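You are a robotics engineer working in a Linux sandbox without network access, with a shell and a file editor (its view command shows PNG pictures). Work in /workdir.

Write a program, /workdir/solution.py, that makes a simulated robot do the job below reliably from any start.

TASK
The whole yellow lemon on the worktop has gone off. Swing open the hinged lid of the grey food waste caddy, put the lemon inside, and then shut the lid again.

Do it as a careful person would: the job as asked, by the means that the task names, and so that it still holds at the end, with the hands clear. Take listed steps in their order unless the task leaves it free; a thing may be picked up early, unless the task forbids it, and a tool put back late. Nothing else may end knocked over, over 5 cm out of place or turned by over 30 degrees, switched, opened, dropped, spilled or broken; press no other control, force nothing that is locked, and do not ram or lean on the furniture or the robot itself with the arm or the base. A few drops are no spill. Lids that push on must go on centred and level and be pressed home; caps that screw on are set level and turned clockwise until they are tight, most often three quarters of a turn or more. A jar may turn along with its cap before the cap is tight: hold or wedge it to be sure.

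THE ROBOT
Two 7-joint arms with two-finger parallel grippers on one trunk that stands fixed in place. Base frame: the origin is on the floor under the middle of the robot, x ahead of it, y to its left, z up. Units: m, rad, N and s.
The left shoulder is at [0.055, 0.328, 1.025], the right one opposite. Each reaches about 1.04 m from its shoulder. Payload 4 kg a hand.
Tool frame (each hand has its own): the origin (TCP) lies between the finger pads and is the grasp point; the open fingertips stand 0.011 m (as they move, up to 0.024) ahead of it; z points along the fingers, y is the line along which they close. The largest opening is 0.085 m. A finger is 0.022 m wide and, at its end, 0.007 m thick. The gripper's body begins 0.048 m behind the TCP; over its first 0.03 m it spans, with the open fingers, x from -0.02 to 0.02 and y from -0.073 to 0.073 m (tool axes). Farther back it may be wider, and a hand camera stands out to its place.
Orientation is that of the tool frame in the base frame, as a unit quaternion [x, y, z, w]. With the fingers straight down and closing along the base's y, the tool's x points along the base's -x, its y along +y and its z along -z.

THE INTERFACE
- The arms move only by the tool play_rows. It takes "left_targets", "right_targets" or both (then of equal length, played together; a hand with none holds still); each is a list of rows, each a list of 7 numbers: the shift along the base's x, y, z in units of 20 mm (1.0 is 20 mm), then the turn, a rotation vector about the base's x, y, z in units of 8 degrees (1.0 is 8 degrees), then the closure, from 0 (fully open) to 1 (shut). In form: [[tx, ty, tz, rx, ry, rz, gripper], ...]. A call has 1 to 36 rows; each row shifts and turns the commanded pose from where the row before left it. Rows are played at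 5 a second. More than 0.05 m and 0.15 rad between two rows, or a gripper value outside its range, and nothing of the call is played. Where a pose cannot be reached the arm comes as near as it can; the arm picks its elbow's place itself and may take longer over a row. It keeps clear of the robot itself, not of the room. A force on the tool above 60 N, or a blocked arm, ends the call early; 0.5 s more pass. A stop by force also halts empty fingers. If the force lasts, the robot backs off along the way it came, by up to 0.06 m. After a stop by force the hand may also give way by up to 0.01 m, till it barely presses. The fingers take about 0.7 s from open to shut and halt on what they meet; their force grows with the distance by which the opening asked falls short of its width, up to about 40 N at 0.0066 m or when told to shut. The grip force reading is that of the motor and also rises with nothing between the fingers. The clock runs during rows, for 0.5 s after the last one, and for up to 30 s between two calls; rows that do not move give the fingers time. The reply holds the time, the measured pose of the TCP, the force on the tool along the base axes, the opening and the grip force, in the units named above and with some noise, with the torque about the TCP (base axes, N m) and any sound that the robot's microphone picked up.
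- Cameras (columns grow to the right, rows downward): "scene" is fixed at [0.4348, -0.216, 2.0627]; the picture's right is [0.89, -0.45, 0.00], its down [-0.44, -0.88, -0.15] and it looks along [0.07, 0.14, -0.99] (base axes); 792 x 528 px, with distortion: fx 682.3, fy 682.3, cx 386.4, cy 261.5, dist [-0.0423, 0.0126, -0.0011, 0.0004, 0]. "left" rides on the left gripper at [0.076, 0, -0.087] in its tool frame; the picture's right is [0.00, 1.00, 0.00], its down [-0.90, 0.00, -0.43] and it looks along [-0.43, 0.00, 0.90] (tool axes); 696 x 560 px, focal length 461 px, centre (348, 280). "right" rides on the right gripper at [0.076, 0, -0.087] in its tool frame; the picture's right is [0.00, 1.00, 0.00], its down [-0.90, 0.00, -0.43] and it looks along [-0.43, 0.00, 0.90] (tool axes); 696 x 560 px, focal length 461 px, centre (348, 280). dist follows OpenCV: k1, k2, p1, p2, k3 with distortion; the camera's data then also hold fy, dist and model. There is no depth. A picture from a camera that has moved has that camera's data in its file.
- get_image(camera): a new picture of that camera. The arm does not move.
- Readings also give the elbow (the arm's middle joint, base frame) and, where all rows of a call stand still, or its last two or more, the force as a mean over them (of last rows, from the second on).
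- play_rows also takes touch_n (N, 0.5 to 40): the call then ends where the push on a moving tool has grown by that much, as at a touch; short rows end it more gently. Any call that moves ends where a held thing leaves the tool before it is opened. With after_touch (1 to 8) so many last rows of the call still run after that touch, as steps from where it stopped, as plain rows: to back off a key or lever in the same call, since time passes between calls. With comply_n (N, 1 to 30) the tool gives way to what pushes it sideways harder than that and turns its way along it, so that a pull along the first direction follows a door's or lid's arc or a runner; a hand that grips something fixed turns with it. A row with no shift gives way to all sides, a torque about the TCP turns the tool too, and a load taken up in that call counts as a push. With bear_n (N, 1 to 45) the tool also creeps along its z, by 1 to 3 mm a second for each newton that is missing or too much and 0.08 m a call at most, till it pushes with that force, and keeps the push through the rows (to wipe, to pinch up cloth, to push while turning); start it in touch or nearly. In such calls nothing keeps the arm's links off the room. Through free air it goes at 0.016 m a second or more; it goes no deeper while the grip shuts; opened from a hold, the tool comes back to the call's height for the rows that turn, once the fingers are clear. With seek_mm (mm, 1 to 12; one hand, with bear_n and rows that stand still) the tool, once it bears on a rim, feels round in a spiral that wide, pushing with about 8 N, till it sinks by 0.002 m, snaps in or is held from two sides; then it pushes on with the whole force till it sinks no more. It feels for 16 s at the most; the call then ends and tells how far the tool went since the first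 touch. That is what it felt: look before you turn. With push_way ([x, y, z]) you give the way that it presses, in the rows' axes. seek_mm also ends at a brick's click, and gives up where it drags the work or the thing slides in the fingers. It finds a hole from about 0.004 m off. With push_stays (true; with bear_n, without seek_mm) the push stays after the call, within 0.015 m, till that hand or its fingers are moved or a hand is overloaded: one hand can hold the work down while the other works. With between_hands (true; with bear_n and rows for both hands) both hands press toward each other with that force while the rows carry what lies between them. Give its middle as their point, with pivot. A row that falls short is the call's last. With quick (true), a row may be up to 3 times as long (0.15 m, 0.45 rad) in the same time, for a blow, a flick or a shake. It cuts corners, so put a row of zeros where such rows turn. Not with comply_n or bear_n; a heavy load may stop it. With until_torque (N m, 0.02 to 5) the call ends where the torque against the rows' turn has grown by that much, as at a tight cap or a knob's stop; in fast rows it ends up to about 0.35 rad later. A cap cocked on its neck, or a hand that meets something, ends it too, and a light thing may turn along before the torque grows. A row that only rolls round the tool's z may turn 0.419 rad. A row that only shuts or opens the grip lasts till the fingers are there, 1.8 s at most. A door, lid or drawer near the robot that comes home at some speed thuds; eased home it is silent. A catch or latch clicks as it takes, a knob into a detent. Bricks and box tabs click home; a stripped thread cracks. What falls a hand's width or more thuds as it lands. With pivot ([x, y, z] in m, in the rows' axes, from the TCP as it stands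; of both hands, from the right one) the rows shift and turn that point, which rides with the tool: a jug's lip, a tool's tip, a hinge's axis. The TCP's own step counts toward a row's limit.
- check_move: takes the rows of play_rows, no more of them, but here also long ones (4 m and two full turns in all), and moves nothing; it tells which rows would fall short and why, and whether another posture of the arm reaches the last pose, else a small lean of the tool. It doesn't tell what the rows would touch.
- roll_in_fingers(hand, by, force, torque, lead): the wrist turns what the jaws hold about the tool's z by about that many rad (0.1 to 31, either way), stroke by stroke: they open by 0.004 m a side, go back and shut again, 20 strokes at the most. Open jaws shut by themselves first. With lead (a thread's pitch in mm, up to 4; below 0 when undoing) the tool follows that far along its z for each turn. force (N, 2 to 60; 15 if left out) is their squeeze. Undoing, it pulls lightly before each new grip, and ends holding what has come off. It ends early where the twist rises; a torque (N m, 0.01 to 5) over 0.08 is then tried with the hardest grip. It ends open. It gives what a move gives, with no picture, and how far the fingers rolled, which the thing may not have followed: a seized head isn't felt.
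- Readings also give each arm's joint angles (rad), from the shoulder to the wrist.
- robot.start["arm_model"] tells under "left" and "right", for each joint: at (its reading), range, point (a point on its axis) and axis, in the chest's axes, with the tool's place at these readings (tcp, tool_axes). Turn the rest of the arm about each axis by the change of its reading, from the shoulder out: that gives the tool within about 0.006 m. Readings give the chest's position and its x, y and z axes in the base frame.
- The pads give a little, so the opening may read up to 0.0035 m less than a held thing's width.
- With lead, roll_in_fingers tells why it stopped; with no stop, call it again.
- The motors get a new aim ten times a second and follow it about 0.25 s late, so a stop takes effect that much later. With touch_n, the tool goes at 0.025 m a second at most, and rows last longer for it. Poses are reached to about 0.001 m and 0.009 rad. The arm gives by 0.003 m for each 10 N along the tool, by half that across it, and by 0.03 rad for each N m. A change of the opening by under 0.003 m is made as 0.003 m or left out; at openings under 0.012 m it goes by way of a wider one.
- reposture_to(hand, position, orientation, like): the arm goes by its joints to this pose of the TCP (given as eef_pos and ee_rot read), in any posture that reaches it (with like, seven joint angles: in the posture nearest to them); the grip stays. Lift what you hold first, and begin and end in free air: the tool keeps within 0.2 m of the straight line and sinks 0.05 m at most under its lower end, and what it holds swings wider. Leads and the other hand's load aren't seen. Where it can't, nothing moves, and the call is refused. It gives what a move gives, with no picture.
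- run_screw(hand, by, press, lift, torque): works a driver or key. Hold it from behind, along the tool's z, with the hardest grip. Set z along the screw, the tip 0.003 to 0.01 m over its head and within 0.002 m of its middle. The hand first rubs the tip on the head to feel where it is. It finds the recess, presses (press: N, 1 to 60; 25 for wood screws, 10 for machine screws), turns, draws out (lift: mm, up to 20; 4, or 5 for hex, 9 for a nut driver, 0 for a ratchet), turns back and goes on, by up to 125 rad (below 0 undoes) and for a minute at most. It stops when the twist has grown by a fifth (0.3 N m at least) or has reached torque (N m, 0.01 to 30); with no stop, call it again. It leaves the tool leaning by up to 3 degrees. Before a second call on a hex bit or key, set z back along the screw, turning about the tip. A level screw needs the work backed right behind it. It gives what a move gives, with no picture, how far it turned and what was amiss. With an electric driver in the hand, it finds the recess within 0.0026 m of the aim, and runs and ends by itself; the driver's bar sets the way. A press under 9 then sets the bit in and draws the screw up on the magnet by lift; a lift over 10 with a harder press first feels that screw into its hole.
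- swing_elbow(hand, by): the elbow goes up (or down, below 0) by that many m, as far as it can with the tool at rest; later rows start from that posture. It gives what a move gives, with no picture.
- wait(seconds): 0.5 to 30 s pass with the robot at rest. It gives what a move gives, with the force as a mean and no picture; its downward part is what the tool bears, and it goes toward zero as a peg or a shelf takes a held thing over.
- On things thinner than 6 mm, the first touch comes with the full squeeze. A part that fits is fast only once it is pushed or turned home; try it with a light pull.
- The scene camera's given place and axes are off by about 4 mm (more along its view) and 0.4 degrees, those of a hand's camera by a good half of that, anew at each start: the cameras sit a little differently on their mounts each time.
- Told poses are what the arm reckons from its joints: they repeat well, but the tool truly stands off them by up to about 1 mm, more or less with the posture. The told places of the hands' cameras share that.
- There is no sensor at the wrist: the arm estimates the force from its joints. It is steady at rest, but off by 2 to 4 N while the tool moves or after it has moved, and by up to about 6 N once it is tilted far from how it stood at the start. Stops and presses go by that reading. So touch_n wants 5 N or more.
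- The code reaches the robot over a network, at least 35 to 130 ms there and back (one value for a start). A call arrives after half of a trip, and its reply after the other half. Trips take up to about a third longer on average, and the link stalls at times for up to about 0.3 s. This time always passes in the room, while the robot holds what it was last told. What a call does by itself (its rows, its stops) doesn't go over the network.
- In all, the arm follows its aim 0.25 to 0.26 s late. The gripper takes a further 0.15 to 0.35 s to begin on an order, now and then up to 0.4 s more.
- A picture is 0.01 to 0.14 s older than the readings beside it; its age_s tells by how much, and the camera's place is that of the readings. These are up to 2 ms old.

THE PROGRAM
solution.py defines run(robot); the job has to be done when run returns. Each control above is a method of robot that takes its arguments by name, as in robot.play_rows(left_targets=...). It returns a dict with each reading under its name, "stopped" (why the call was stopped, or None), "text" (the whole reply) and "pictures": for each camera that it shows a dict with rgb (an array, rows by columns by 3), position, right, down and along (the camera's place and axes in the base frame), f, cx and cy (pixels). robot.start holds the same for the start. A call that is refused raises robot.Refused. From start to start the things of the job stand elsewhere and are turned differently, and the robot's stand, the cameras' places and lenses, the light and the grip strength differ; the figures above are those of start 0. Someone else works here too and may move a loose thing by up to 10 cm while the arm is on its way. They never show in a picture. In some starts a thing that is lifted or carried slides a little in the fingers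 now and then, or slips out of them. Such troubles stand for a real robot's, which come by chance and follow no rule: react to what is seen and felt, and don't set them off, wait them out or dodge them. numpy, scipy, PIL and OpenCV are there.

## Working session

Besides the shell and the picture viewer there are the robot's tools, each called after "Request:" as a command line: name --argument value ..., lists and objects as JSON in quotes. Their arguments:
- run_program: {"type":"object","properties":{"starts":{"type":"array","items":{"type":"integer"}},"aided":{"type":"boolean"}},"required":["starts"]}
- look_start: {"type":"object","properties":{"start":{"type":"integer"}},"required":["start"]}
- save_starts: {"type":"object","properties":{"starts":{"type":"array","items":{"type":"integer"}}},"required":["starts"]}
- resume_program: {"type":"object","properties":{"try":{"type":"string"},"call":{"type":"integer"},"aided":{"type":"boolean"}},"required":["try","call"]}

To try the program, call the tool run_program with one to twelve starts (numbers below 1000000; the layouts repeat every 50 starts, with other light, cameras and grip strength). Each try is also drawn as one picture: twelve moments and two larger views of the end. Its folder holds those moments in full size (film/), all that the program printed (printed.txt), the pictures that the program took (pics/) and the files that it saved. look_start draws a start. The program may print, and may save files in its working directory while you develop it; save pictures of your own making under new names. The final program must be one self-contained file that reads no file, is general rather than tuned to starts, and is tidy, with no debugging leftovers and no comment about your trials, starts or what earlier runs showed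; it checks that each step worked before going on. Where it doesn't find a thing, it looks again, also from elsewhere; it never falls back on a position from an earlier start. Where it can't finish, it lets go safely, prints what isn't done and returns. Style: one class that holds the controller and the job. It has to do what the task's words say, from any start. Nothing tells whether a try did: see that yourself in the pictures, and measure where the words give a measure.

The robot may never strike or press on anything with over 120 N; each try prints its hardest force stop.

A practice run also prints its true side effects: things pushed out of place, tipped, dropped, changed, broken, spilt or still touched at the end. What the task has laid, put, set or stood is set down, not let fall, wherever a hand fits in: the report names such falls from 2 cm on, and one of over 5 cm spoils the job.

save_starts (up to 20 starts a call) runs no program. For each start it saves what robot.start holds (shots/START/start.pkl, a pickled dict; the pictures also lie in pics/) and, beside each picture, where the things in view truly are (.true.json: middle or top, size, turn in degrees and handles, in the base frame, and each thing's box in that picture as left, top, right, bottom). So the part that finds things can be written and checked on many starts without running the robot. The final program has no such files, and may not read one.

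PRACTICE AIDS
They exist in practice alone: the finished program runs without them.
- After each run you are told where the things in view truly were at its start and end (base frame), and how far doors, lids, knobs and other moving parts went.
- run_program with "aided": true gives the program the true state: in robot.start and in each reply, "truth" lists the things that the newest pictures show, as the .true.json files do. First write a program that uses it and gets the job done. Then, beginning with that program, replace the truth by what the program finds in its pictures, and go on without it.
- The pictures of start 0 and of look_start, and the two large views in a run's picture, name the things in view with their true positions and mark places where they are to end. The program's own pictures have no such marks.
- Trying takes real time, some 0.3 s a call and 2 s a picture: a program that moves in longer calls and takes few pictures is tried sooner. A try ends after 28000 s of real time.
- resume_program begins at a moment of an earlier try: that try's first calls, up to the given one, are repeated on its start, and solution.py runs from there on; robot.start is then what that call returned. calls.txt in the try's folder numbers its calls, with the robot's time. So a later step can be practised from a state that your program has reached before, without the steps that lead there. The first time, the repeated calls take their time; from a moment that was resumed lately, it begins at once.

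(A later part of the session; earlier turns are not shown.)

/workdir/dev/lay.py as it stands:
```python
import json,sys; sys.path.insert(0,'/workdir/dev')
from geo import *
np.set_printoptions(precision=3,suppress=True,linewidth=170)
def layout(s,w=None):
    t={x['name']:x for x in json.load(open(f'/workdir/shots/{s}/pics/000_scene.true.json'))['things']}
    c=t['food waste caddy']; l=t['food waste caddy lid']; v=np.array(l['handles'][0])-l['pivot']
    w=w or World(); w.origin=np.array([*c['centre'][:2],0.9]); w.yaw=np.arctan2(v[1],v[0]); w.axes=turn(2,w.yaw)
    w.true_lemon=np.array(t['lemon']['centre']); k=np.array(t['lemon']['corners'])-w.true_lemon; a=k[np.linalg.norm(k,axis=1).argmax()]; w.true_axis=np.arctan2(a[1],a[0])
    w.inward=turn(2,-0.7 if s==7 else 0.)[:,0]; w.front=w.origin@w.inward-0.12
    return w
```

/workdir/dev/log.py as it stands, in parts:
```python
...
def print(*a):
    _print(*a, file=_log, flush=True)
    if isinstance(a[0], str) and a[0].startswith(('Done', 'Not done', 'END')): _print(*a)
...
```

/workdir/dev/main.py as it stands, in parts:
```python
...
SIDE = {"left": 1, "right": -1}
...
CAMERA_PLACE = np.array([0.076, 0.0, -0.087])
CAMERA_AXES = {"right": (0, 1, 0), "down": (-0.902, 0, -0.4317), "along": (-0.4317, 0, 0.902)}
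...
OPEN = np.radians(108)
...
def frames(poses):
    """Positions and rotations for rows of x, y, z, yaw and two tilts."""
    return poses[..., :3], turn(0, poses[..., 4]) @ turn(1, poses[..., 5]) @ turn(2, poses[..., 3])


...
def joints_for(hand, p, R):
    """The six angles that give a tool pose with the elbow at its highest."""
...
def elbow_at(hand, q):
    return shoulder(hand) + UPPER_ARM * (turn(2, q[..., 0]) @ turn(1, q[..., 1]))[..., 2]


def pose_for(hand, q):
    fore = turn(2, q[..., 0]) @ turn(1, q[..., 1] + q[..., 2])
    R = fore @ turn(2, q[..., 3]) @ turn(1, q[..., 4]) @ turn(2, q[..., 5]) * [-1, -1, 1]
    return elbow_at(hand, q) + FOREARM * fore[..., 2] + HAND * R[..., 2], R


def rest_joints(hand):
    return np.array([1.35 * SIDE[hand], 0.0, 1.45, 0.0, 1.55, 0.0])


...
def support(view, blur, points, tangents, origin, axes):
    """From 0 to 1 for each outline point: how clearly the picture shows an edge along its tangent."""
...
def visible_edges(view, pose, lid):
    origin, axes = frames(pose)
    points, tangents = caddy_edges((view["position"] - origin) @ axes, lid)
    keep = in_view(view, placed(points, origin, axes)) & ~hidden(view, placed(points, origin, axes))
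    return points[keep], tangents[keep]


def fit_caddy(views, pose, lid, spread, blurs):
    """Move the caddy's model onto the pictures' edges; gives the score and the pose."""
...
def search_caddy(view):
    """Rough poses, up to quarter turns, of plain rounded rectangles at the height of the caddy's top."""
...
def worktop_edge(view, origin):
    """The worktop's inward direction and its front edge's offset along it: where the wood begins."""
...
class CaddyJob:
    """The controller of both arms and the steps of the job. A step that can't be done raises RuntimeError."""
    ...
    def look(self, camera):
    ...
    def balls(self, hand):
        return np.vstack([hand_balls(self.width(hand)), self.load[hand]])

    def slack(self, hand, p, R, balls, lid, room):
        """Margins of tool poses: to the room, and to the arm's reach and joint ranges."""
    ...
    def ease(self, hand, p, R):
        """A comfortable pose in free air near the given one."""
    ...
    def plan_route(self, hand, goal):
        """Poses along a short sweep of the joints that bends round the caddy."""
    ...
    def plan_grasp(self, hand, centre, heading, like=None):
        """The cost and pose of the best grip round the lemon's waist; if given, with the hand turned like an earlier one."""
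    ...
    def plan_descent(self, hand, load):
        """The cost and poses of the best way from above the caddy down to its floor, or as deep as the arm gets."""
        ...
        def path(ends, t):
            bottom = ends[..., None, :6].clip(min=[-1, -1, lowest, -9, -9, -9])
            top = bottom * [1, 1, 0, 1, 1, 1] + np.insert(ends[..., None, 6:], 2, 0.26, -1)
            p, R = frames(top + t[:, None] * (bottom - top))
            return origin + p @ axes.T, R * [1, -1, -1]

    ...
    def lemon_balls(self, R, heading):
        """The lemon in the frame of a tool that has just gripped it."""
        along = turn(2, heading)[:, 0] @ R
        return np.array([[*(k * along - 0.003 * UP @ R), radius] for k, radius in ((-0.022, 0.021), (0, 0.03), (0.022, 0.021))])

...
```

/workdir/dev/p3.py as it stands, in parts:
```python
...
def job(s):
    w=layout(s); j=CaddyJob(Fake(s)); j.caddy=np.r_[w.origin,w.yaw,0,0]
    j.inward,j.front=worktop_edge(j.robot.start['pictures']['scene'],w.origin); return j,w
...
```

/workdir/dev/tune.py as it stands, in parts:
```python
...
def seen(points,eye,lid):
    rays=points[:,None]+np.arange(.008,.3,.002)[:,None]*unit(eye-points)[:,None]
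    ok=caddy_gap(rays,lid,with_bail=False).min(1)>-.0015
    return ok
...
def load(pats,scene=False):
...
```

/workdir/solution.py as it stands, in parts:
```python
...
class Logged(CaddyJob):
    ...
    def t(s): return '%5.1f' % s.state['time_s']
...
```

View /workdir/runs/022_start22/film.png

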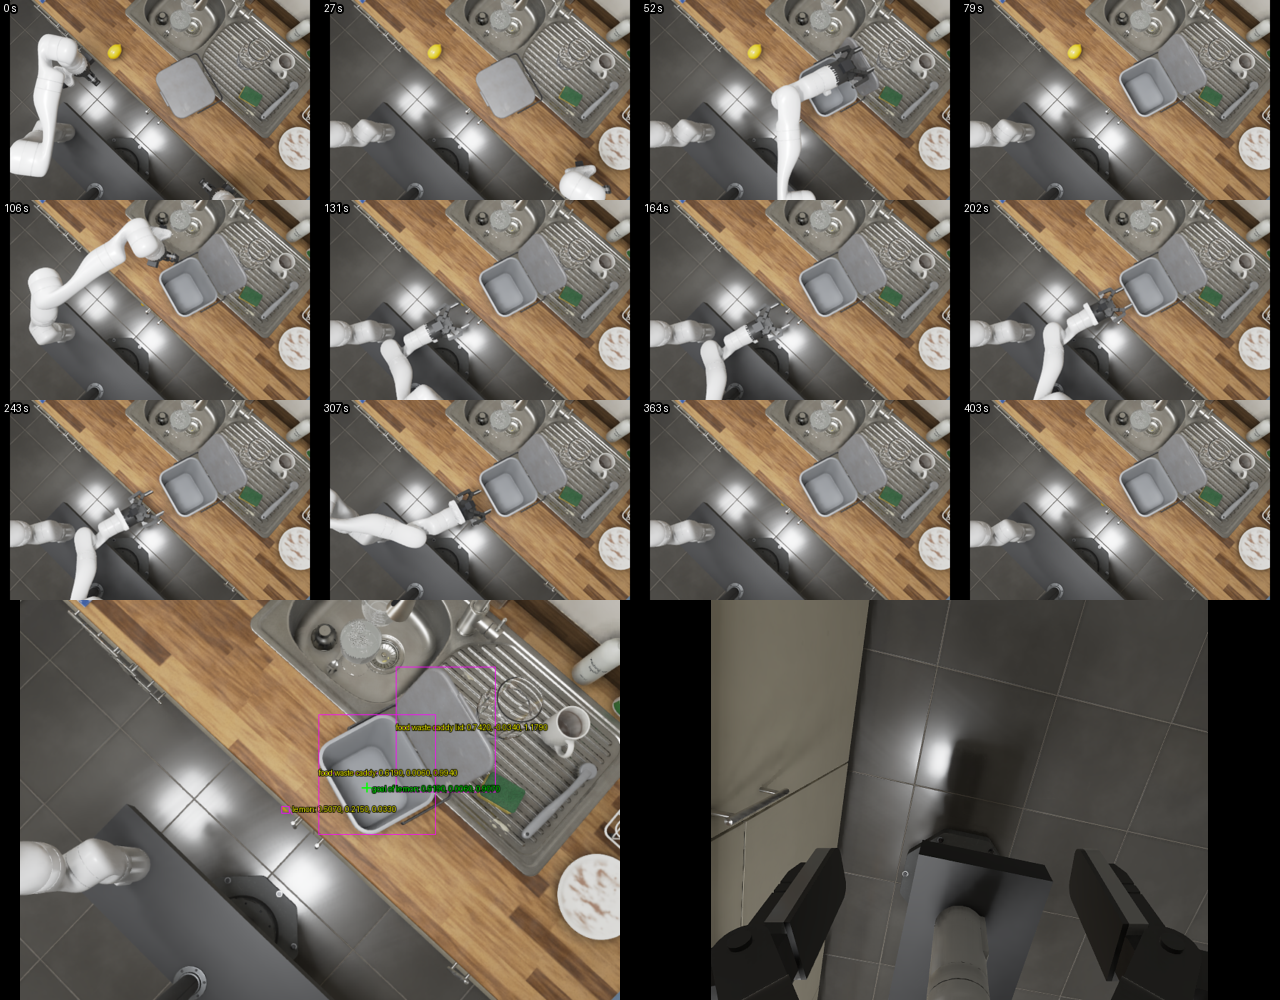

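```bash
cd /workdir; cat > dev/ls.py <<'E'
import sys,pickle,glob; sys.path.insert(0,'/workdir/dev')
from main import *
rows=[]
for f in sorted(glob.glob('/workdir/runs/*/views.pkl')):
    try: V=pickle.load(open(f,'rb'))
    except Exception as e: print(f,e); continue
    for i,v in enumerate(V):
        c,l=v['truth'].get('food waste caddy'),v['truth'].get('food waste caddy lid')
        if c and l: rows.append((f.split('/')[-2],i,v['camera'],v['why'],round(l['now'])))
import collections
print(collections.Counter((r[2]=='scene',r[3],r[4]) for r in rows))
E
python dev/ls.py; du -sh runs; df -h . | tail -1
```

```text
Counter({(False, 'reach_tab', 0): 144, (True, 'overview', 108): 110, (False, 'reach_tab', 108): 109, (False, 'pick_lemon', 108): 93, (False, 'put_in', 108): 66, (True, 'overview', 0): 54, (False, 'swing_once', 108): 51, (False, 'swing_once', 0): 37, (False, 'search_lemon', 108): 13, (False, 'survey', 108): 5, (False, 'swing_lid', 108): 4, (False, 'survey', 0): 3, (False, 'swing_lid', 0): 3, (True, 'overview', 90): 3, (False, 'spot_lemon', 108): 2, (False, 'sees_lemon_inside', 108): 2, (True, 'find_caddy', 0): 1, (True, 'spot_lemon', 108): 1, (True, 'find_caddy', 108): 1})
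2.3G	runs
/dev/vda        252G  3.8G   78G   5% /
```

```bash
cd /workdir; cat > dev/ls2.py <<'E'
import sys,pickle,glob,time; sys.path.insert(0,'/workdir/dev')
from main import *
from multiprocessing import Pool
def work(f):
    out=[]; seen=set()
    V=pickle.load(open(f,'rb'))
    for i,v in enumerate(V):
        c,l=v['truth'].get('food waste caddy'),v['truth'].get('food waste caddy lid')
        if not(c and l) or v['camera']!='scene' or round(l['now']) not in (0,108): continue
        key=(round(l['now']),)
        if key in seen: continue
        seen.add(key)
        view=v['view']; tp=np.r_[c['centre'][:2],.9,np.radians(c['yaw']-90),0,0]
        rough=search_caddy(view)
        res=[]
        for k,r in enumerate(rough[:2]):
          for q in range(4):
            for lid in (0.,OPEN):
                sc,pose=fit_caddy([view],r+[0,0,0,q*np.pi/2,0,0],lid,.008,(3,1.5,.8))
                e=visible_edges(view,pose,lid)
                s=support(view,.8,*e,*frames(pose)) if len(e[0])>=20 else np.zeros(1)
                good=np.linalg.norm((pose-tp)[:2])<.015 and np.cos(pose[3]-tp[3])>.99 and abs(np.degrees(lid)-l['now'])<5
                res.append((k,q,lid,sc,s,good,pose))
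        view.pop('gradients',None)
        out.append((f.split('/')[-2],i,round(l['now']),res,tp))
    return out
if __name__=='__main__':
    fs=sorted(glob.glob('/workdir/runs/*/views.pkl')); by={}
    for f in fs:
        if f.split('/')[-2][:3] not in('017','018','019'): by[f.split('start')[-1]]=f
    print(len(by))
    with Pool(2) as p: R=sum(p.map(work,list(by.values())),[])
    pickle.dump(R,open('/workdir/dev/ls2.pkl','wb'))
E
OMP_NUM_THREADS=1 timeout 570 python dev/ls2.py; cat > dev/ls3.py <<'E'
import pickle,numpy as np
R=pickle.load(open('/workdir/dev/ls2.pkl','rb'))
for name,i,lid,res,tp in R:
    k=next((r[0] for r in res if r[5]),None)
    if k is None: print(name,i,lid,'NO GOOD',max(r[3] for r in res)); continue
    rs=[r for r in res if r[0]==k]; g=max((r for r in rs if r[5]),key=lambda r:r[3])
    def m(f): 
        same=max(f(r) for r in rs if not r[5] and r[2]==g[2]); oth=max(f(r) for r in rs if r[2]!=g[2]); return '%6.2f %6.2f %6.2f'%(f(g),same,oth)
    print('%-13s %3d k%d n%3d'%(name,lid,k,len(g[4])),'| mean',m(lambda r:r[3]),'| sum.25',m(lambda r:(r[4]-.25).sum()),'| sum.33',m(lambda r:(r[4]-.33).sum()), 'earlier %.2f'%max([r[3] for r in res if r[0]<k]+[0]))
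E
python dev/ls3.py
```

```text
30
014_start0      0 k0 n194 | mean   0.57   0.47   0.30 | sum.25  62.14  45.67  16.38 | sum.33  46.62  29.43  -8.50 earlier 0.00
014_start0    108 k0 n311 | mean   0.59   0.39   0.47 | sum.25 105.42  43.70  44.01 | sum.33  80.54  18.74  27.85 earlier 0.00
020_start1      0 k0 n204 | mean   0.58   0.47   0.30 | sum.25  67.05  47.45  15.19 | sum.33  50.73  30.57  -9.61 earlier 0.00
020_start1    108 k1 n310 | mean   0.58   0.40   0.50 | sum.25 104.07  48.16  52.52 | sum.33  79.27  23.20  35.64 earlier 0.23
015_start2      0 k0 n203 | mean   0.60   0.50   0.31 | sum.25  70.58  48.37  19.41 | sum.33  54.34  32.93  -4.99 earlier 0.00
015_start2    108 k0 n305 | mean   0.57   0.42   0.49 | sum.25  97.97  52.11  49.59 | sum.33  73.57  27.07  33.35 earlier 0.00
016_start26     0 k0 n191 | mean   0.49   0.39   0.25 | sum.25  46.42  27.23   0.44 | sum.33  31.14  11.95 -23.72 earlier 0.00
016_start26   108 k0 n303 | mean   0.57   0.38   0.43 | sum.25  97.85  40.17  35.44 | sum.33  73.61  15.93  20.16 earlier 0.00
015_start3      0 k0 n190 | mean   0.58   0.48   0.31 | sum.25  62.13  46.83  17.47 | sum.33  46.93  30.19  -6.69 earlier 0.00
015_start3    108 k0 n303 | mean   0.54   0.40   0.50 | sum.25  88.94  46.43  51.70 | sum.33  64.70  22.11  35.06 earlier 0.00
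016_start10     0 k0 n194 | mean   0.58   0.50   0.32 | sum.25  63.77  53.53  23.03 | sum.33  48.25  36.65  -1.69 earlier 0.00
016_start10   108 k0 n309 | mean   0.52   0.36   0.47 | sum.25  84.87  35.93  44.48 | sum.33  60.15  11.05  27.96 earlier 0.00
020_start14     0 k0 n190 | mean   0.57   0.48   0.34 | sum.25  61.43  46.47  26.38 | sum.33  46.23  30.55   2.54 earlier 0.00
020_start14   108 k0 n297 | mean   0.59   0.34   0.47 | sum.25 100.83  25.95  42.78 | sum.33  77.07   2.03  27.58 earlier 0.00
016_start16     0 k0 n189 | mean   0.50   0.42   0.30 | sum.25  46.43  34.04  15.18 | sum.33  31.31  18.04  -8.98 earlier 0.00
016_start16   108 k0 n302 | mean   0.57   0.41   0.44 | sum.25  97.46  47.21  36.82 | sum.33  73.30  23.05  21.70 earlier 0.00
016_start18     0 k0 n202 | mean   0.66   0.54   0.31 | sum.25  82.25  56.31  19.35 | sum.33  66.09  40.79  -5.53 earlier 0.00
016_start18   108 k0 n311 | mean   0.65   0.43   0.57 | sum.25 125.76  55.95  64.08 | sum.33 100.88  31.07  47.92 earlier 0.00
022_start23     0 k0 n191 | mean   0.51   0.42   0.30 | sum.25  50.50  32.06  13.94 | sum.33  35.22  16.86 -10.22 earlier 0.00
022_start23   108 k0 n302 | mean   0.51   0.36   0.48 | sum.25  80.12  34.30  45.63 | sum.33  55.96   9.98  29.71 earlier 0.00
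022_start27     0 k0 n200 | mean   0.61   0.53   0.33 | sum.25  70.98  54.28  24.58 | sum.33  54.98  39.08   0.74 earlier 0.00
022_start27   108 k0 n298 | mean   0.63   0.37   0.57 | sum.25 115.44  30.86  64.75 | sum.33  91.60   8.06  48.83 earlier 0.00
016_start28     0 k0 n204 | mean   0.61   0.50   0.31 | sum.25  73.67  47.55  19.43 | sum.33  57.35  32.11  -4.89 earlier 0.00
016_start28 5 108 NO GOOD 0.2819313556770418
016_start29     0 k0 n209 | mean   0.52   0.41   0.27 | sum.25  56.43  30.86   6.86 | sum.33  39.71  15.58 -17.46 earlier 0.00
016_start29   108 k0 n304 | mean   0.55   0.36   0.46 | sum.25  91.24  32.26  45.01 | sum.33  66.92   8.10  28.29 earlier 0.00
016_start4 0 0 NO GOOD 0.46990092828546953
016_start4    108 k0 n305 | mean   0.41   0.31   0.46 | sum.25  48.29  18.31  41.25 | sum.33  23.89  -5.29  25.25 earlier 0.00
022_start7      0 k0 n205 | mean   0.56   0.47   0.32 | sum.25  64.04  42.69  20.68 | sum.33  47.64  27.17  -3.80 earlier 0.00
022_start7    108 k0 n306 | mean   0.54   0.39   0.51 | sum.25  91.20  44.42  52.93 | sum.33  66.72  19.54  36.53 earlier 0.00
022_start11     0 k0 n211 | mean   0.55   0.44   0.28 | sum.25  63.97  37.97   8.02 | sum.33  47.09  22.45 -16.94 earlier 0.00
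022_start11   108 k0 n312 | mean   0.48   0.40   0.46 | sum.25  73.15  46.71  43.03 | sum.33  48.19  21.91  26.87 earlier 0.00
022_start12     0 k0 n190 | mean   0.51   0.41   0.28 | sum.25  48.90  31.58   8.86 | sum.33  33.70  15.66 -15.06 earlier 0.00
022_start12   108 k0 n297 | mean   0.54   0.35   0.41 | sum.25  87.53  30.90  30.50 | sum.33  63.77   6.98  15.30 earlier 0.00
020_start13     0 k0 n204 | mean   0.66   0.55   0.33 | sum.25  83.86  57.50  26.06 | sum.33  67.54  41.98   1.50 earlier 0.00
020_start13   108 k0 n307 | mean   0.61   0.41   0.59 | sum.25 110.63  50.99  69.68 | sum.33  86.07  25.95  53.36 earlier 0.00
020_start15     0 k0 n190 | mean   0.56   0.49   0.32 | sum.25  58.32  49.05  21.07 | sum.33  43.12  33.05  -3.49 earlier 0.00
020_start15   108 k0 n305 | mean   0.63   0.35   0.51 | sum.25 116.62  29.68  50.24 | sum.33  92.22   5.92  35.04 earlier 0.00
020_start17     0 k0 n209 | mean   0.62   0.48   0.31 | sum.25  76.74  44.75  17.21 | sum.33  60.02  29.39  -7.11 earlier 0.00
020_start17   108 k0 n306 | mean   0.61   0.43   0.53 | sum.25 109.61  56.28  59.45 | sum.33  85.13  31.96  42.73 earlier 0.00
020_start19     0 k0 n194 | mean   0.51   0.46   0.29 | sum.25  51.00  41.86  14.46 | sum.33  35.48  25.54 -10.74 earlier 0.00
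020_start19   108 k0 n311 | mean   0.56   0.36   0.46 | sum.25  98.00  33.59  42.52 | sum.33  73.12   9.03  27.00 earlier 0.00
020_start21     0 k0 n189 | mean   0.58   0.47   0.30 | sum.25  62.21  44.57  15.15 | sum.33  47.09  28.49  -9.25 earlier 0.00
020_start21   108 k1 n303 | mean   0.61   0.43   0.52 | sum.25 108.43  56.00  52.44 | sum.33  84.19  31.60  36.36 earlier 0.21
020_start5      0 k0 n190 | mean   0.56   0.47   0.28 | sum.25  59.77  42.89   8.16 | sum.33  44.57  26.97 -16.00 earlier 0.00
020_start5    108 k0 n302 | mean   0.60   0.40   0.48 | sum.25 106.62  45.37  45.56 | sum.33  82.46  21.13  29.56 earlier 0.00
020_start6      0 k0 n213 | mean   0.60   0.48   0.32 | sum.25  75.28  46.47  22.31 | sum.33  58.24  30.31  -2.65 earlier 0.00
020_start6    108 k0 n307 | mean   0.59   0.39   0.55 | sum.25 104.54  43.91  63.92 | sum.33  79.98  19.51  46.88 earlier 0.00
020_start9      0 k0 n195 | mean   0.53   0.46   0.32 | sum.25  54.98  42.17  22.46 | sum.33  39.38  25.77  -1.70 earlier 0.00
020_start9    108 k0 n304 | mean   0.51   0.41   0.51 | sum.25  78.29  49.16  53.08 | sum.33  53.97  24.68  36.68 earlier 0.00
022_start20     0 k0 n203 | mean   0.56   0.44   0.30 | sum.25  64.05  37.50  15.21 | sum.33  47.81  21.98  -9.75 earlier 0.00
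022_start20 5 108 NO GOOD 0.2320399983071456
022_start22     0 k0 n203 | mean   0.56   0.46   0.34 | sum.25  62.43  39.61  27.85 | sum.33  46.19  24.17   3.21 earlier 0.00
022_start22   108 k0 n308 | mean   0.53   0.42   0.53 | sum.25  86.25  50.77  57.09 | sum.33  61.61  26.37  40.85 earlier 0.00
022_start24     0 k0 n194 | mean   0.54   0.45   0.31 | sum.25  57.35  40.43  19.24 | sum.33  41.83  24.11  -5.80 earlier 0.00
022_start24   108 k0 n312 | mean   0.49   0.37   0.45 | sum.25  76.82  35.27  39.77 | sum.33  51.86  11.11  24.25 earlier 0.00
022_start25     0 k0 n191 | mean   0.52   0.45   0.29 | sum.25  51.32  41.43  10.69 | sum.33  36.04  24.71 -13.47 earlier 0.00
022_start25   108 k0 n302 | mean   0.57   0.41   0.47 | sum.25  95.66  49.92  47.46 | sum.33  71.50  25.60  30.74 earlier 0.00
022_start8      0 k0 n194 | mean   0.59   0.49   0.32 | sum.25  66.00  48.58  22.98 | sum.33  50.48  32.26  -1.90 earlier 0.00
022_start8    108 k1 n311 | mean   0.51   0.37   0.47 | sum.25  82.78  36.27  45.28 | sum.33  57.90  11.31  28.32 earlier 0.39
```

```bash
cd /workdir; cat > dev/r1.py <<'E'
import sys; sys.path.insert(0,'/workdir/dev')
from p3 import *
np.set_printoptions(precision=2,suppress=True,linewidth=220)
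j,w=job(20); j.caddy=np.r_[.640,-.114,.9,5.42,0,0]; j.lid=OPEN
lemon=(np.array([.574,.079,.929]),-1.43)
for h in SIDE:
    q=rest_joints(h); j.aim[h]=pose_for(h,q); j.state[h+'_joint angles']=[0]*7
    v,p,R=j.plan_grasp(h,*lemon); d=j.plan_descent(h,j.lemon_balls(R,lemon[1]))
    print(h,'grasp %.1f desc %.1f'%(v,d[0]),R[:,2])
    g=j.ease(h,p-.11*R[:,2],R); print(' goal',g[0],j.slack(h,*g,j.balls(h),OPEN,.05))
    P,RR=j.plan_route(h,g); s=j.slack(h,P,RR,j.balls(h),OPEN,.05); print(' gap',s[:,0]*50); print(' z',P[:,2]); print(' other',s[:,1:].min(1))
E
python dev/r1.py; python - <<'E'
import sys; sys.path.insert(0,'/workdir/dev')
from p3 import *
for s in range(30):
    j,w=job(s); o,A=frames(j.caddy); l=(w.true_lemon-o)@A
    print(s,'lemon in caddy frame',np.round(l[:2],3),'dist %.2f'%np.linalg.norm(l[:2]),'depth %.2f %.2f'%(w.true_lemon@j.inward-j.front,o@j.inward-j.front))
E
```

```text
left grasp 0.0 desc 4.0 [ 0.03 -0.19 -0.98]
 goal [0.57 0.1  1.04] [0.77 2.98 4.38 3.27 3.36 1.87 2.74 1.36]
 gap [258.84 254.17 249.36 244.41 239.35 234.17 228.89 223.51 218.05 212.5  206.88 201.03 195.02 188.94 182.8  176.59 170.31 163.98 157.57 151.1  119.8   87.93  60.68  38.57]
 z [1.17 1.17 1.17 1.16 1.16 1.15 1.15 1.14 1.14 1.13 1.13 1.12 1.12 1.11 1.1  1.1  1.09 1.08 1.08 1.07 1.06 1.05 1.05 1.04]
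 other [1.52 1.53 1.55 1.56 1.58 1.59 1.61 1.62 1.64 1.66 1.67 1.69 1.7  1.72 1.73 1.75 1.76 1.78 1.8  1.81 1.72 1.6  1.48 1.36]
right grasp 0.2 desc 0.0 [ 0.13 -0.13 -0.98]
 goal [0.56 0.09 1.04] [0.81 0.92 6.1  3.25 4.04 1.47 1.77 2.82]
 gap [250.69 237.66 225.97 217.32 213.18 214.65 222.27 235.92 254.81 277.5  302.11 326.49 348.5  366.22 378.09 382.89 379.72 367.91 346.95 268.04 190.73  64.48  26.79  40.45]
 z [1.17 1.15 1.14 1.14 1.13 1.14 1.15 1.16 1.18 1.21 1.23 1.26 1.28 1.3  1.31 1.32 1.31 1.3  1.28 1.25 1.21 1.16 1.1  1.04]
 other [1.57 1.65 1.71 1.75 1.79 1.8  1.79 1.77 1.73 1.68 1.62 1.55 1.48 1.34 1.19 1.07 0.98 0.92 0.88 0.86 0.85 0.87 0.89 0.92]
0 lemon in caddy frame [0.067 0.23 ] dist 0.24 depth 0.08 0.12
1 lemon in caddy frame [-0.506 -0.029] dist 0.51 depth 0.04 0.16
2 lemon in caddy frame [-0.239 -0.055] dist 0.25 depth 0.09 0.14
3 lemon in caddy frame [-0.292 -0.37 ] dist 0.47 depth 0.21 0.09
4 lemon in caddy frame [-0.346 -0.258] dist 0.43 depth 0.22 0.16
5 lemon in caddy frame [-0.474  0.234] dist 0.53 depth 0.08 0.12
6 lemon in caddy frame [ 0.288 -0.373] dist 0.47 depth 0.10 0.10
7 lemon in caddy frame [ 0.388 -0.019] dist 0.39 depth 0.12 0.17
8 lemon in caddy frame [-0.144 -0.335] dist 0.36 depth 0.14 0.11
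9 lemon in caddy frame [-0.48  0.02] dist 0.48 depth 0.12 0.18
10 lemon in caddy frame [ 0.316 -0.315] dist 0.45 depth 0.10 0.17
11 lemon in caddy frame [-0.324 -0.316] dist 0.45 depth 0.16 0.12
12 lemon in caddy frame [-0.384  0.101] dist 0.40 depth 0.03 0.12
13 lemon in caddy frame [0.356 0.298] dist 0.46 depth 0.15 0.14
14 lemon in caddy frame [-0.311 -0.032] dist 0.31 depth 0.07 0.09
15 lemon in caddy frame [-0.56   0.173] dist 0.59 depth 0.04 0.09
16 lemon in caddy frame [0.055 0.175] dist 0.18 depth 0.14 0.11
17 lemon in caddy frame [-0.123  0.443] dist 0.46 depth 0.05 0.07
18 lemon in caddy frame [-0.25   0.178] dist 0.31 depth 0.21 0.10
19 lemon in caddy frame [-0.432  0.047] dist 0.43 depth 0.05 0.12
20 lemon in caddy frame [-0.202  0.07 ] dist 0.21 depth 0.07 0.15
21 lemon in caddy frame [-0.29   0.392] dist 0.49 depth 0.18 0.14
22 lemon in caddy frame [ 0.184 -0.335] dist 0.38 depth 0.08 0.15
23 lemon in caddy frame [-0.288 -0.544] dist 0.62 depth 0.17 0.15
24 lemon in caddy frame [-0.504 -0.397] dist 0.64 depth 0.15 0.15
25 lemon in caddy frame [0.108 0.306] dist 0.33 depth 0.09 0.11
26 lemon in caddy frame [-0.083  0.267] dist 0.28 depth 0.09 0.18
27 lemon in caddy frame [ 0.48  -0.002] dist 0.48 depth 0.15 0.09
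28 lemon in caddy frame [0.254 0.588] dist 0.64 depth 0.12 0.15
29 lemon in caddy frame [ 0.266 -0.432] dist 0.51 depth 0.09 0.18
```

```bash
cd /workdir; sed -n 22,45p runs/022_start20/calls.txt | tr '\n' ';'; cat dev/main.py > solution.py; cat >> solution.py <<'E'

import pickle
np.set_printoptions(precision=3, suppress=True, linewidth=200)
def run(robot):
    CaddyJob.calibrate = lambda s, h: (CAMERA_PLACE, {k: np.array(v) for k, v in CAMERA_AXES.items()})
    j = CaddyJob(robot)
    j.caddy = np.r_[.640,-.114,.9,5.42,0,0]; j.lid = OPEN
    j.inward, j.front = worktop_edge(j.look('scene'), j.caddy[:3])
    h = 'right'; lemon = (np.array([.574,.079,.929]), -1.43)
    _, p, R = j.plan_grasp(h, *lemon)
    P, RR = j.plan_route(h, j.ease(h, p - .11 * R[:, 2], R))
    rows, P, RR = j.rows(h, P, RR, .025)
    n = len(rows)
    cuts = [0, n - 30, n - 22] + list(range(n - 18, n + 1, 2))
    for a, b in zip(cuts, cuts[1:]):
        while b - a > 36:
            robot.play_rows(right_targets=rows[a:a + 20].tolist()); a += 20
        r = robot.play_rows(right_targets=rows[a:b].tolist()); j.state.update(r)
        v = j.look('scene'); t = {t['name']: t for t in j.state['truth']}
        e = elbow_at(h, joints_for(h, P[b - 1], RR[b - 1]))
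        print(b, n, P[b - 1], 'gap %.0f' % (50 * j.slack(h, P[b - 1], RR[b - 1], j.balls(h), OPEN, .05)[0]), 'elbow', np.array(r['right_elbow']), 'off', r['right_elbow'] - e, t.get('food waste caddy', {}).get('centre'), t.get('food waste caddy lid', {}).get('now'), r['right_wrist_force'])
E
```

```text
22 66.9 s play_rows;23 66.9 s get_image;24 72.8 s play_rows;25 77.8 s play_rows;26 80.2 s play_rows;27 87.0 s reposture_to;28 87.1 s get_image;29 91.8 s play_rows;30 96.6 s play_rows;31 96.6 s get_image;32 102.6 s play_rows;33 107.2 s play_rows;34 114.0 s play_rows;35 120.6 s play_rows;36 126.3 s play_rows;37 126.4 s get_image;38 133.8 s play_rows;39 141.0 s play_rows;40 147.3 s play_rows;41 147.4 s get_image;42 156.0 s get_image;43 164.7 s get_image;
```

Request:
resume_program --try "022_start20" --call 33 --aided true

```text
start 20: the program ran to its end; ended at 130 s after 26 calls; force stops 0; side effects: caddy tipped; caddy was pushed out of place; caddy/bail was changed; picture: runs/023_start20/film.png
truly, at the start (base frame, m): food waste caddy lid middle [0.654, -0.123, 1.095], turned to -0.0 degrees (shut 0.0, open 108.0); lemon middle [0.574, 0.077, 0.928]; food waste caddy middle [0.653, -0.122, 0.994], turned 41.0 degrees; food waste caddy handle middle [0.592, -0.051, 1.053], turned to -94.0 degrees (shut -94.0, open 94.0)
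truly, at the end (base frame, m): food waste caddy lid middle [0.644, 0.134, 0.986], turned to 108.0 degrees (shut 0.0, open 108.0); lemon middle [0.623, 0.078, 0.931]; food waste caddy middle [0.613, -0.089, 1.012], turned -8.0 degrees; food waste caddy handle middle [0.631, 0.039, 0.982], turned to -69.8 degrees (shut -94.0, open 94.0); spray rocker middle [0.947, 0.166, 1.151], turned to 0.0 degrees (shut 12.0, open 0.0); spray head middle [0.963, 0.154, 1.139], slid to -0.0 (shut 0.0, open 0.15); pause button middle [0.956, 0.16, 1.177], slid to -0.0 (shut 0.003, open 0.0); coupe glass middle [0.934, 0.221, 0.837], turned -90.0 degrees
truly, parts that move: food waste caddy lid turns from 0 (shut) to 108 (open) degrees: -0 at the start, -0 to 108 on the way, 108 at the end; food waste caddy handle turns from -94 (shut) to 94 (open) degrees: -94 at the start, -94 to -69.8 on the way, -69.8 at the end; spray rocker turns from 12 (shut) to 0 (open) degrees: 0 at the start, 0 to 0 on the way, 0 at the end; pause button slides from 3 (shut) to 0 (open) mm: -0 at the start, -0 to -0 on the way, -0 at the end; spray head slides from 0 (shut) to 150 (open) mm: -0 at the start, -0 to -0 on the way, -0 at the end
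41 71 [ 0.585 -0.585  1.228] gap 228 elbow [ 0.252 -0.384  1.395] off [ 0.004  0.009 -0.001] [0.643, -0.113, 0.994] 108.0 [-0.9, 0.7, 0.9]
49 71 [ 0.659 -0.409  1.181] gap 146 elbow [ 0.287 -0.331  1.379] off [ 0.001  0.002 -0.001] [0.643, -0.113, 0.994] 108.0 [-1.3, -1.5, -0.8]
53 71 [ 0.681 -0.316  1.156] gap 63 elbow [ 0.311 -0.298  1.361] off [ 0.003 -0.002 -0.003] [0.643, -0.113, 0.994] 108.0 [-0.4, -2.3, -1.6]
55 71 [ 0.676 -0.268  1.143] gap 29 elbow [ 0.307 -0.279  1.362] off [ 0.004 -0.002 -0.002] [0.643, -0.113, 0.994] 108.0 [-0.8, -1.0, -1.1]
57 71 [ 0.67 -0.22  1.13] gap 26 elbow [ 0.305 -0.262  1.36 ] off [ 0.003 -0.004 -0.002] [0.643, -0.113, 0.994] 108.0 [-1.0, -1.3, 0.3]
59 71 [ 0.665 -0.172  1.117] gap 29 elbow [ 0.309 -0.243  1.353] off [ 0.006 -0.006 -0.002] [0.643, -0.113, 0.994] 108.0 [-1.2, -1.2, 0.6]
61 71 [ 0.66  -0.124  1.104] gap 27 elbow [ 0.313 -0.222  1.343] off [ 0.005 -0.007 -0.002] [0.643, -0.113, 0.994] 108.0 [-1.5, -1.5, 1.5]
63 71 [ 0.644 -0.08   1.091] gap -4 elbow [ 0.309 -0.204  1.34 ] off [ 0.007 -0.009 -0.002] [0.643, -0.113, 0.994] 108.0 [-0.7, -1.0, 0.8]
65 71 [ 0.622 -0.037  1.078] gap -29 elbow [ 0.3   -0.186  1.339] off [ 0.008 -0.009 -0.001] [0.631, -0.099, 1.006] 108.0 [-0.3, -0.8, -0.2]
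67 71 [0.6   0.005 1.064] gap -43 elbow [ 0.295 -0.166  1.333] off [ 0.01  -0.01  -0.003] [0.597, -0.06, 1.014] 108.0 [-1.1, 0.3, 0.0]
69 71 [0.578 0.048 1.051] gap -7 elbow [ 0.292 -0.144  1.323] off [ 0.013 -0.01  -0.004] [0.613, -0.089, 1.012] 108.0 [-0.4, -1.6, -0.3]
71 71 [0.556 0.091 1.038] gap 40 elbow [ 0.287 -0.12   1.31 ] off [ 0.013 -0.01  -0.003] [0.613, -0.089, 1.012] 108.0 [0.3, -0.4, -0.4]
```

```bash
cd /workdir; cp dev/main.py dev/main_v3.py; cat dev/p6.py; cat dev/lay.py; python dev/p3.py 2>&1 | cut -c1-150
```

```text
from p3 import *
np.set_printoptions(precision=2,suppress=True,linewidth=200)
rng=np.random.default_rng(1); j,w=job(0); j.inward=np.array([1.,0,0]); bad=0; N=int(sys.argv[1]); rows=[]
for k in range(N):
    j.front=rng.uniform(.44,.58); j.caddy=np.array([j.front+rng.uniform(.075,.195),rng.uniform(-.45,.1),.9,rng.uniform(-np.pi,np.pi),0,0])
    p=j.plan_swings()[0]; P,R=j.tab_pose(p[2],p[3],ARC); sl=j.slack(p[1],P,R,hand_balls(.075,False),ARC,.01)
    if sl.min()<0.15 or p[0]>4: bad+=sl.min()<0; rows.append((np.degrees(j.caddy[3]),'%s %4.0f cost %5.1f %s %s %s min %.2f@%d arc %d'%(j.caddy[:2],np.degrees(j.caddy[3]),p[0],p[1],np.array(p[2]),np.degrees(p[3][::4]),sl.min(),sl.min(0).argmin(),sl.min(1).argmin())))
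for r in sorted(rows): print(r[1])
print(bad,N)
import json,sys; sys.path.insert(0,'/workdir/dev')
from geo import *
np.set_printoptions(precision=3,suppress=True,linewidth=170)
def layout(s,w=None):
    t={x['name']:x for x in json.load(open(f'/workdir/shots/{s}/pics/000_scene.true.json'))['things']}
    c=t['food waste caddy']; l=t['food waste caddy lid']; v=np.array(l['handles'][0])-l['pivot']
    w=w or World(); w.origin=np.array([*c['centre'][:2],0.9]); w.yaw=np.arctan2(v[1],v[0]); w.axes=turn(2,w.yaw)
    w.true_lemon=np.array(t['lemon']['centre']); k=np.array(t['lemon']['corners'])-w.true_lemon; a=k[np.linalg.norm(k,axis=1).argmax()]; w.true_axis=np.arctan2(a[1],a[0])
    w.inward=turn(2,-0.7 if s==7 else 0.)[:,0]; w.front=w.origin@w.inward-0.12
    return w
0 [ 0.577 -0.186]   28 swing 0.5 right [-0.009  0.     1.   ] [ 12.5 -25.  -70. ] 0.1s lemon [0.528 0.049]
     left grasp    0.0 tilt  0 | desc    0.1 h 0.054 tilt 26..17 gap 1.08 min 0.97@1 0.7s
    right grasp    0.0 tilt  0 | desc    1.0 h 0.054 tilt  4.. 2 gap 0.07 min 0.91@6 0.8s
1 [ 0.71 -0.32]  -83 swing 1.2 right [-0.009  0.244  1.   ] [12.5 12.5 12.5] 0.1s lemon [0.617 0.178]
     left grasp    0.0 tilt  0 | desc    8.4 h 0.165 tilt 60..53 gap 0.51 min 0.40@1 0.4s
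    right grasp    0.1 tilt 26 | desc    0.0 h 0.054 tilt  8.. 6 gap 1.00 min 0.99@1 0.4s
2 [0.649 0.058]  -93 swing 0.7 right [0.009 0.    1.   ] [ -90. -140. -190.] 0.1s lemon [0.606 0.3  ]
     left grasp    0.0 tilt  1 | desc    0.0 h 0.054 tilt 10.. 8 gap 0.97 min 1.01@1 0.4s
    right grasp    0.7 tilt 39 | desc    0.1 h 0.054 tilt 18..12 gap 0.97 min 0.94@1 0.4s
3 [ 0.604 -0.206] -155 swing 1.7 right [ 0.009  0.    -1.   ] [ -60. -120. -170.] 0.1s lemon [0.715 0.252]
     left grasp    0.0 tilt  5 | desc    0.2 h 0.054 tilt 33..24 gap 0.94 min 0.93@1 0.5s
    right grasp   23.0 tilt 42 | desc    0.0 h 0.054 tilt  6.. 2 gap 1.02 min 1.02@6 0.4s
4 [ 0.663 -0.243] -135 swing 0.7 right [0.009 0.    1.   ] [ -90.  -142.5 -187.5] 0.1s lemon [0.725 0.184]
     left grasp    0.1 tilt 15 | desc    1.7 h 0.054 tilt 47..36 gap 0.44 min 0.15@1 0.4s
    right grasp    0.3 tilt 35 | desc    0.0 h 0.054 tilt  7.. 4 gap 1.02 min 1.01@6 0.4s
5 [ 0.583 -0.306]  -59 swing 0.4 right [-0.009  0.     1.   ] [ 12.5 -12.5 -42.5] 0.1s lemon [0.538 0.221]
     left grasp    0.0 tilt  0 | desc    7.0 h 0.114 tilt 69..49 gap 0.03 min 0.11@1 0.4s
    right grasp    0.1 tilt 20 | desc    0.0 h 0.054 tilt  5.. 2 gap 1.07 min 1.00@6 0.4s
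6 [ 0.607 -0.362]  143 swing 0.8 right [0.009 0.    1.   ] [ -77.5 -137.5 -182.5] 0.1s lemon [0.601 0.109]
     left grasp    0.0 tilt  0 | desc    6.2 h 0.126 tilt 59..46 gap 0.39 min 0.24@1 0.4s
    right grasp    0.1 tilt 18 | desc    0.0 h 0.054 tilt  4.. 2 gap 1.16 min 1.01@6 0.4s
7 [ 0.424 -0.527]   54 swing 2.3 right [-0.009 -0.244  1.   ] [-2.5 -2.5 -2.5] 0.1s lemon [ 0.669 -0.226]
     left grasp    0.9 tilt 40 | desc    7.9 h 0.150 tilt 67..55 gap 0.33 min 0.32@1 0.4s
    right grasp    0.0 tilt  0 | desc    0.0 h 0.054 tilt  0.. 0 gap 1.09 min 1.18@6 0.4s
8 [ 0.679 -0.261] -160 swing 1.5 right [ 0.009  0.    -1.   ] [ -65.  -122.5 -175. ] 0.1s lemon [0.701 0.103]
     left grasp    0.1 tilt 11 | desc    2.5 h 0.064 tilt 47..40 gap 0.32 min 0.15@1 0.4s
    right grasp    0.2 tilt 29 | desc    0.0 h 0.054 tilt 11.. 5 gap 1.00 min 1.00@1 0.4s
9 [ 0.673 -0.41 ]  -83 swing 1.0 right [-0.009  0.122 -1.   ] [15. 15. 15.] 0.1s lemon [0.632 0.069]
     left grasp    0.0 tilt  0 | desc   10.4 h 0.187 tilt 71..63 gap 0.35 min 0.47@1 0.4s
    right grasp    0.1 tilt 16 | desc    0.0 h 0.054 tilt  7.. 4 gap 1.00 min 1.00@6 0.4s
10 [ 0.618 -0.091]  143 swing 0.6 right [0.009 0.    1.   ] [ -90.  -132.5 -177.5] 0.1s lemon [0.553 0.35 ]
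     left grasp    0.0 tilt  0 | desc    0.1 h 0.054 tilt 24..14 gap 0.96 min 0.96@1 0.4s
    right grasp    0.7 tilt 39 | desc    0.0 h 0.054 tilt  5.. 8 gap 1.00 min 0.99@6 0.4s
11 [ 0.569 -0.12 ] -139 swing 1.4 right [0.009 0.    1.   ] [ -62.5 -122.5 -177.5] 0.1s lemon [0.607 0.331]
     left grasp    0.0 tilt  0 | desc    0.0 h 0.054 tilt 16..11 gap 1.01 min 0.98@1 0.4s
    right grasp    0.6 tilt 39 | desc    0.0 h 0.054 tilt  5.. 5 gap 1.00 min 1.02@6 0.4s
12 [ 0.586 -0.249]  -62 swing 0.7 right [-0.009  0.     1.   ] [ 12.5  -2.5 -25. ] 0.1s lemon [0.492 0.137]
     left grasp    0.0 tilt  0 | desc    4.3 h 0.088 tilt 50..40 gap 0.00 min 0.49@1 0.4s
    right grasp    0.0 tilt  0 | desc    0.0 h 0.054 tilt  1.. 1 gap 1.07 min 1.02@6 0.4s
13 [ 0.632 -0.196]   48 swing 0.6 right [-0.009  0.     1.   ] [ 20. -15. -60.] 0.1s lemon [0.651 0.268]
     left grasp    0.0 tilt  0 | desc    0.2 h 0.054 tilt 35..26 gap 0.94 min 0.94@1 0.4s
    right grasp    0.7 tilt 39 | desc    0.1 h 0.054 tilt 13..14 gap 0.87 min 1.12@6 0.4s
14 [ 0.557 -0.276]  -91 swing 1.2 right [0.009 0.    1.   ] [ -75.  -117.5 -155. ] 0.1s lemon [0.528 0.035]
     left grasp    0.0 tilt  0 | desc    0.6 h 0.054 tilt 40..33 gap 0.56 min 0.77@1 0.4s
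    right grasp    0.0 tilt  0 | desc    0.0 h 0.054 tilt  0.. 0 gap 1.01 min 1.01@6 0.4s
15 [ 0.555 -0.264]  -68 swing 1.2 right [-0.009  0.    -1.   ] [ 12.5  -2.5 -22.5] 0.1s lemon [0.503 0.32 ]
     left grasp    0.0 tilt  0 | desc    5.3 h 0.127 tilt 44..31 gap 0.43 min 0.73@1 0.4s
    right grasp    0.2 tilt 31 | desc    0.0 h 0.054 tilt  1.. 1 gap 1.03 min 1.15@6 0.4s
16 [ 0.654 -0.069]    9 swing 1.2 right [-0.009  0.     1.   ] [ 27.5 -12.5 -60. ] 0.1s lemon [0.683 0.112]
     left grasp    0.1 tilt 11 | desc    0.2 h 0.054 tilt 31..20 gap 0.90 min 0.94@1 0.4s
    right grasp    0.3 tilt 34 | desc    2.5 h 0.072 tilt 29..29 gap 0.01 min 0.72@1 0.4s
17 [ 0.644 -0.15 ]  -12 swing 0.8 right [-0.009  0.     1.   ] [ 25.  -12.5 -57.5] 0.1s lemon [0.619 0.309]
     left grasp    0.0 tilt  0 | desc    1.7 h 0.055 tilt 51..30 gap 0.22 min 0.46@1 0.4s
    right grasp    0.8 tilt 36 | desc    0.2 h 0.054 tilt 24..21 gap 0.74 min 0.90@1 0.4s
18 [ 0.609 -0.197]  -75 swing 1.5 right [-0.009  0.244  1.   ] [-2.5 -2.5 -2.5] 0.1s lemon [0.714 0.091]
     left grasp    0.2 tilt 18 | desc    1.0 h 0.054 tilt 44..36 gap 0.29 min 0.77@1 0.4s
    right grasp    2.8 tilt 40 | desc    0.0 h 0.054 tilt  2.. 1 gap 1.08 min 0.98@6 0.4s
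19 [ 0.58  -0.258]  -74 swing 1.5 right [-0.009  0.122  1.   ] [-2.5 -2.5 -2.5] 0.1s lemon [0.506 0.17 ]
     left grasp    0.0 tilt  0 | desc    2.4 h 0.063 tilt 52..34 gap 0.02 min 0.64@1 0.4s
    right grasp    0.0 tilt  6 | desc    0.0 h 0.054 tilt  2.. 1 gap 1.17 min 0.99@6 0.4s
20 [ 0.653 -0.122]  -49 swing 1.1 right [-0.009  0.122  1.   ] [20.  17.5 17.5] 0.1s lemon [0.574 0.077]
     left grasp    0.0 tilt  9 | desc    4.0 h 0.091 tilt 50..38 gap 0.00 min 0.80@1 0.4s
    right grasp    0.1 tilt  8 | desc    0.0 h 0.054 tilt  6.. 3 gap 0.98 min 0.99@6 0.4s
21 [ 0.64  -0.154]  -42 swing 0.6 right [-0.009  0.    -1.   ] [ 25.   -2.5 -32.5] 0.1s lemon [0.689 0.331]
     left grasp    0.0 tilt  0 | desc    5.3 h 0.107 tilt 59..46 gap 0.01 min 0.73@1 0.4s
    right grasp    1.1 tilt 45 | desc    0.0 h 0.054 tilt  5.. 3 gap 1.01 min 0.98@6 0.4s
22 [0.606 0.013]  162 swing 0.6 right [0.009 0.    1.   ] [ -90. -135. -180.] 0.1s lemon [0.537 0.389]
     left grasp    0.0 tilt  0 | desc    0.0 h 0.054 tilt 10.. 9 gap 0.95 min 0.97@1 0.3s
    right grasp    1.1 tilt 42 | desc    0.0 h 0.054 tilt 10.. 7 gap 0.97 min 1.02@1 0.4s
23 [ 0.71  -0.222] -155 swing 1.1 right [0.009 0.    1.   ] [ -72.5 -135.  -195. ] 0.1s lemon [0.737 0.393]
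     left grasp    0.0 tilt  9 | desc    2.1 h 0.054 tilt 53..38 gap 0.42 min 0.05@1 0.4s
    right grasp    5.6 tilt 59 | desc    0.0 h 0.054 tilt 16..10 gap 0.99 min 1.04@1 0.4s
24 [ 0.662 -0.237] -129 swing 0.7 right [0.009 0.    1.   ] [ -90. -135. -180.] 0.1s lemon [0.666 0.405]
     left grasp    0.0 tilt  0 | desc    1.4 h 0.054 tilt 45..34 gap 0.54 min 0.20@1 0.4s
    right grasp   12.7 tilt 61 | desc    0.0 h 0.054 tilt  6.. 3 gap 1.03 min 0.99@6 0.4s
25 [ 0.561 -0.266]   24 swing 0.5 right [-0.009  0.     1.   ] [  7.5 -27.5 -75. ] 0.1s lemon [0.535 0.058]
     left grasp    0.0 tilt  0 | desc    0.3 h 0.054 tilt 36..30 gap 1.03 min 0.96@1 0.4s
    right grasp    0.0 tilt  0 | desc    0.3 h 0.054 tilt 13..17 gap 0.55 min 0.85@6 0.4s
26 [ 0.691 -0.221]    4 swing 1.0 right [-0.009  0.     1.   ] [ 27.5 -12.5 -57.5] 0.1s lemon [0.592 0.04 ]
     left grasp    0.0 tilt  0 | desc    1.9 h 0.054 tilt 54..37 gap 0.07 min 0.45@1 0.4s
    right grasp    0.0 tilt  2 | desc    3.8 h 0.099 tilt 10.. 4 gap 0.00 min 0.72@1 0.4s
27 [ 0.648 -0.356]   83 swing 1.4 right [-0.009 -0.244  1.   ] [-2.5 -2.5 -2.5] 0.1s lemon [0.706 0.12 ]
     left grasp    0.0 tilt  8 | desc    7.1 h 0.144 tilt 60..49 gap 0.57 min 0.33@1 0.4s
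    right grasp    1.2 tilt 39 | desc    0.0 h 0.054 tilt  6.. 3 gap 1.23 min 1.00@6 0.4s
28 [ 0.666 -0.286]   26 swing 0.8 right [-0.009  0.     1.   ] [ 22.5 -15.  -62.5] 0.1s lemon [0.64  0.354]
     left grasp    0.0 tilt  0 | desc    3.6 h 0.067 tilt 58..41 gap 0.12 min 0.00@1 0.4s
    right grasp    1.5 tilt 45 | desc    0.8 h 0.054 tilt 31..28 gap 0.28 min 1.01@1 0.4s
29 [ 0.665 -0.31 ]  158 swing 0.9 right [0.009 0.    1.   ] [ -72.5 -132.5 -187.5] 0.1s lemon [0.582 0.191]
     left grasp    0.0 tilt  0 | desc    5.9 h 0.123 tilt 59..46 gap 0.41 min 0.32@1 0.4s
    right grasp    0.1 tilt 21 | desc    0.0 h 0.054 tilt  9.. 4 gap 1.02 min 1.00@1 0.4s
```

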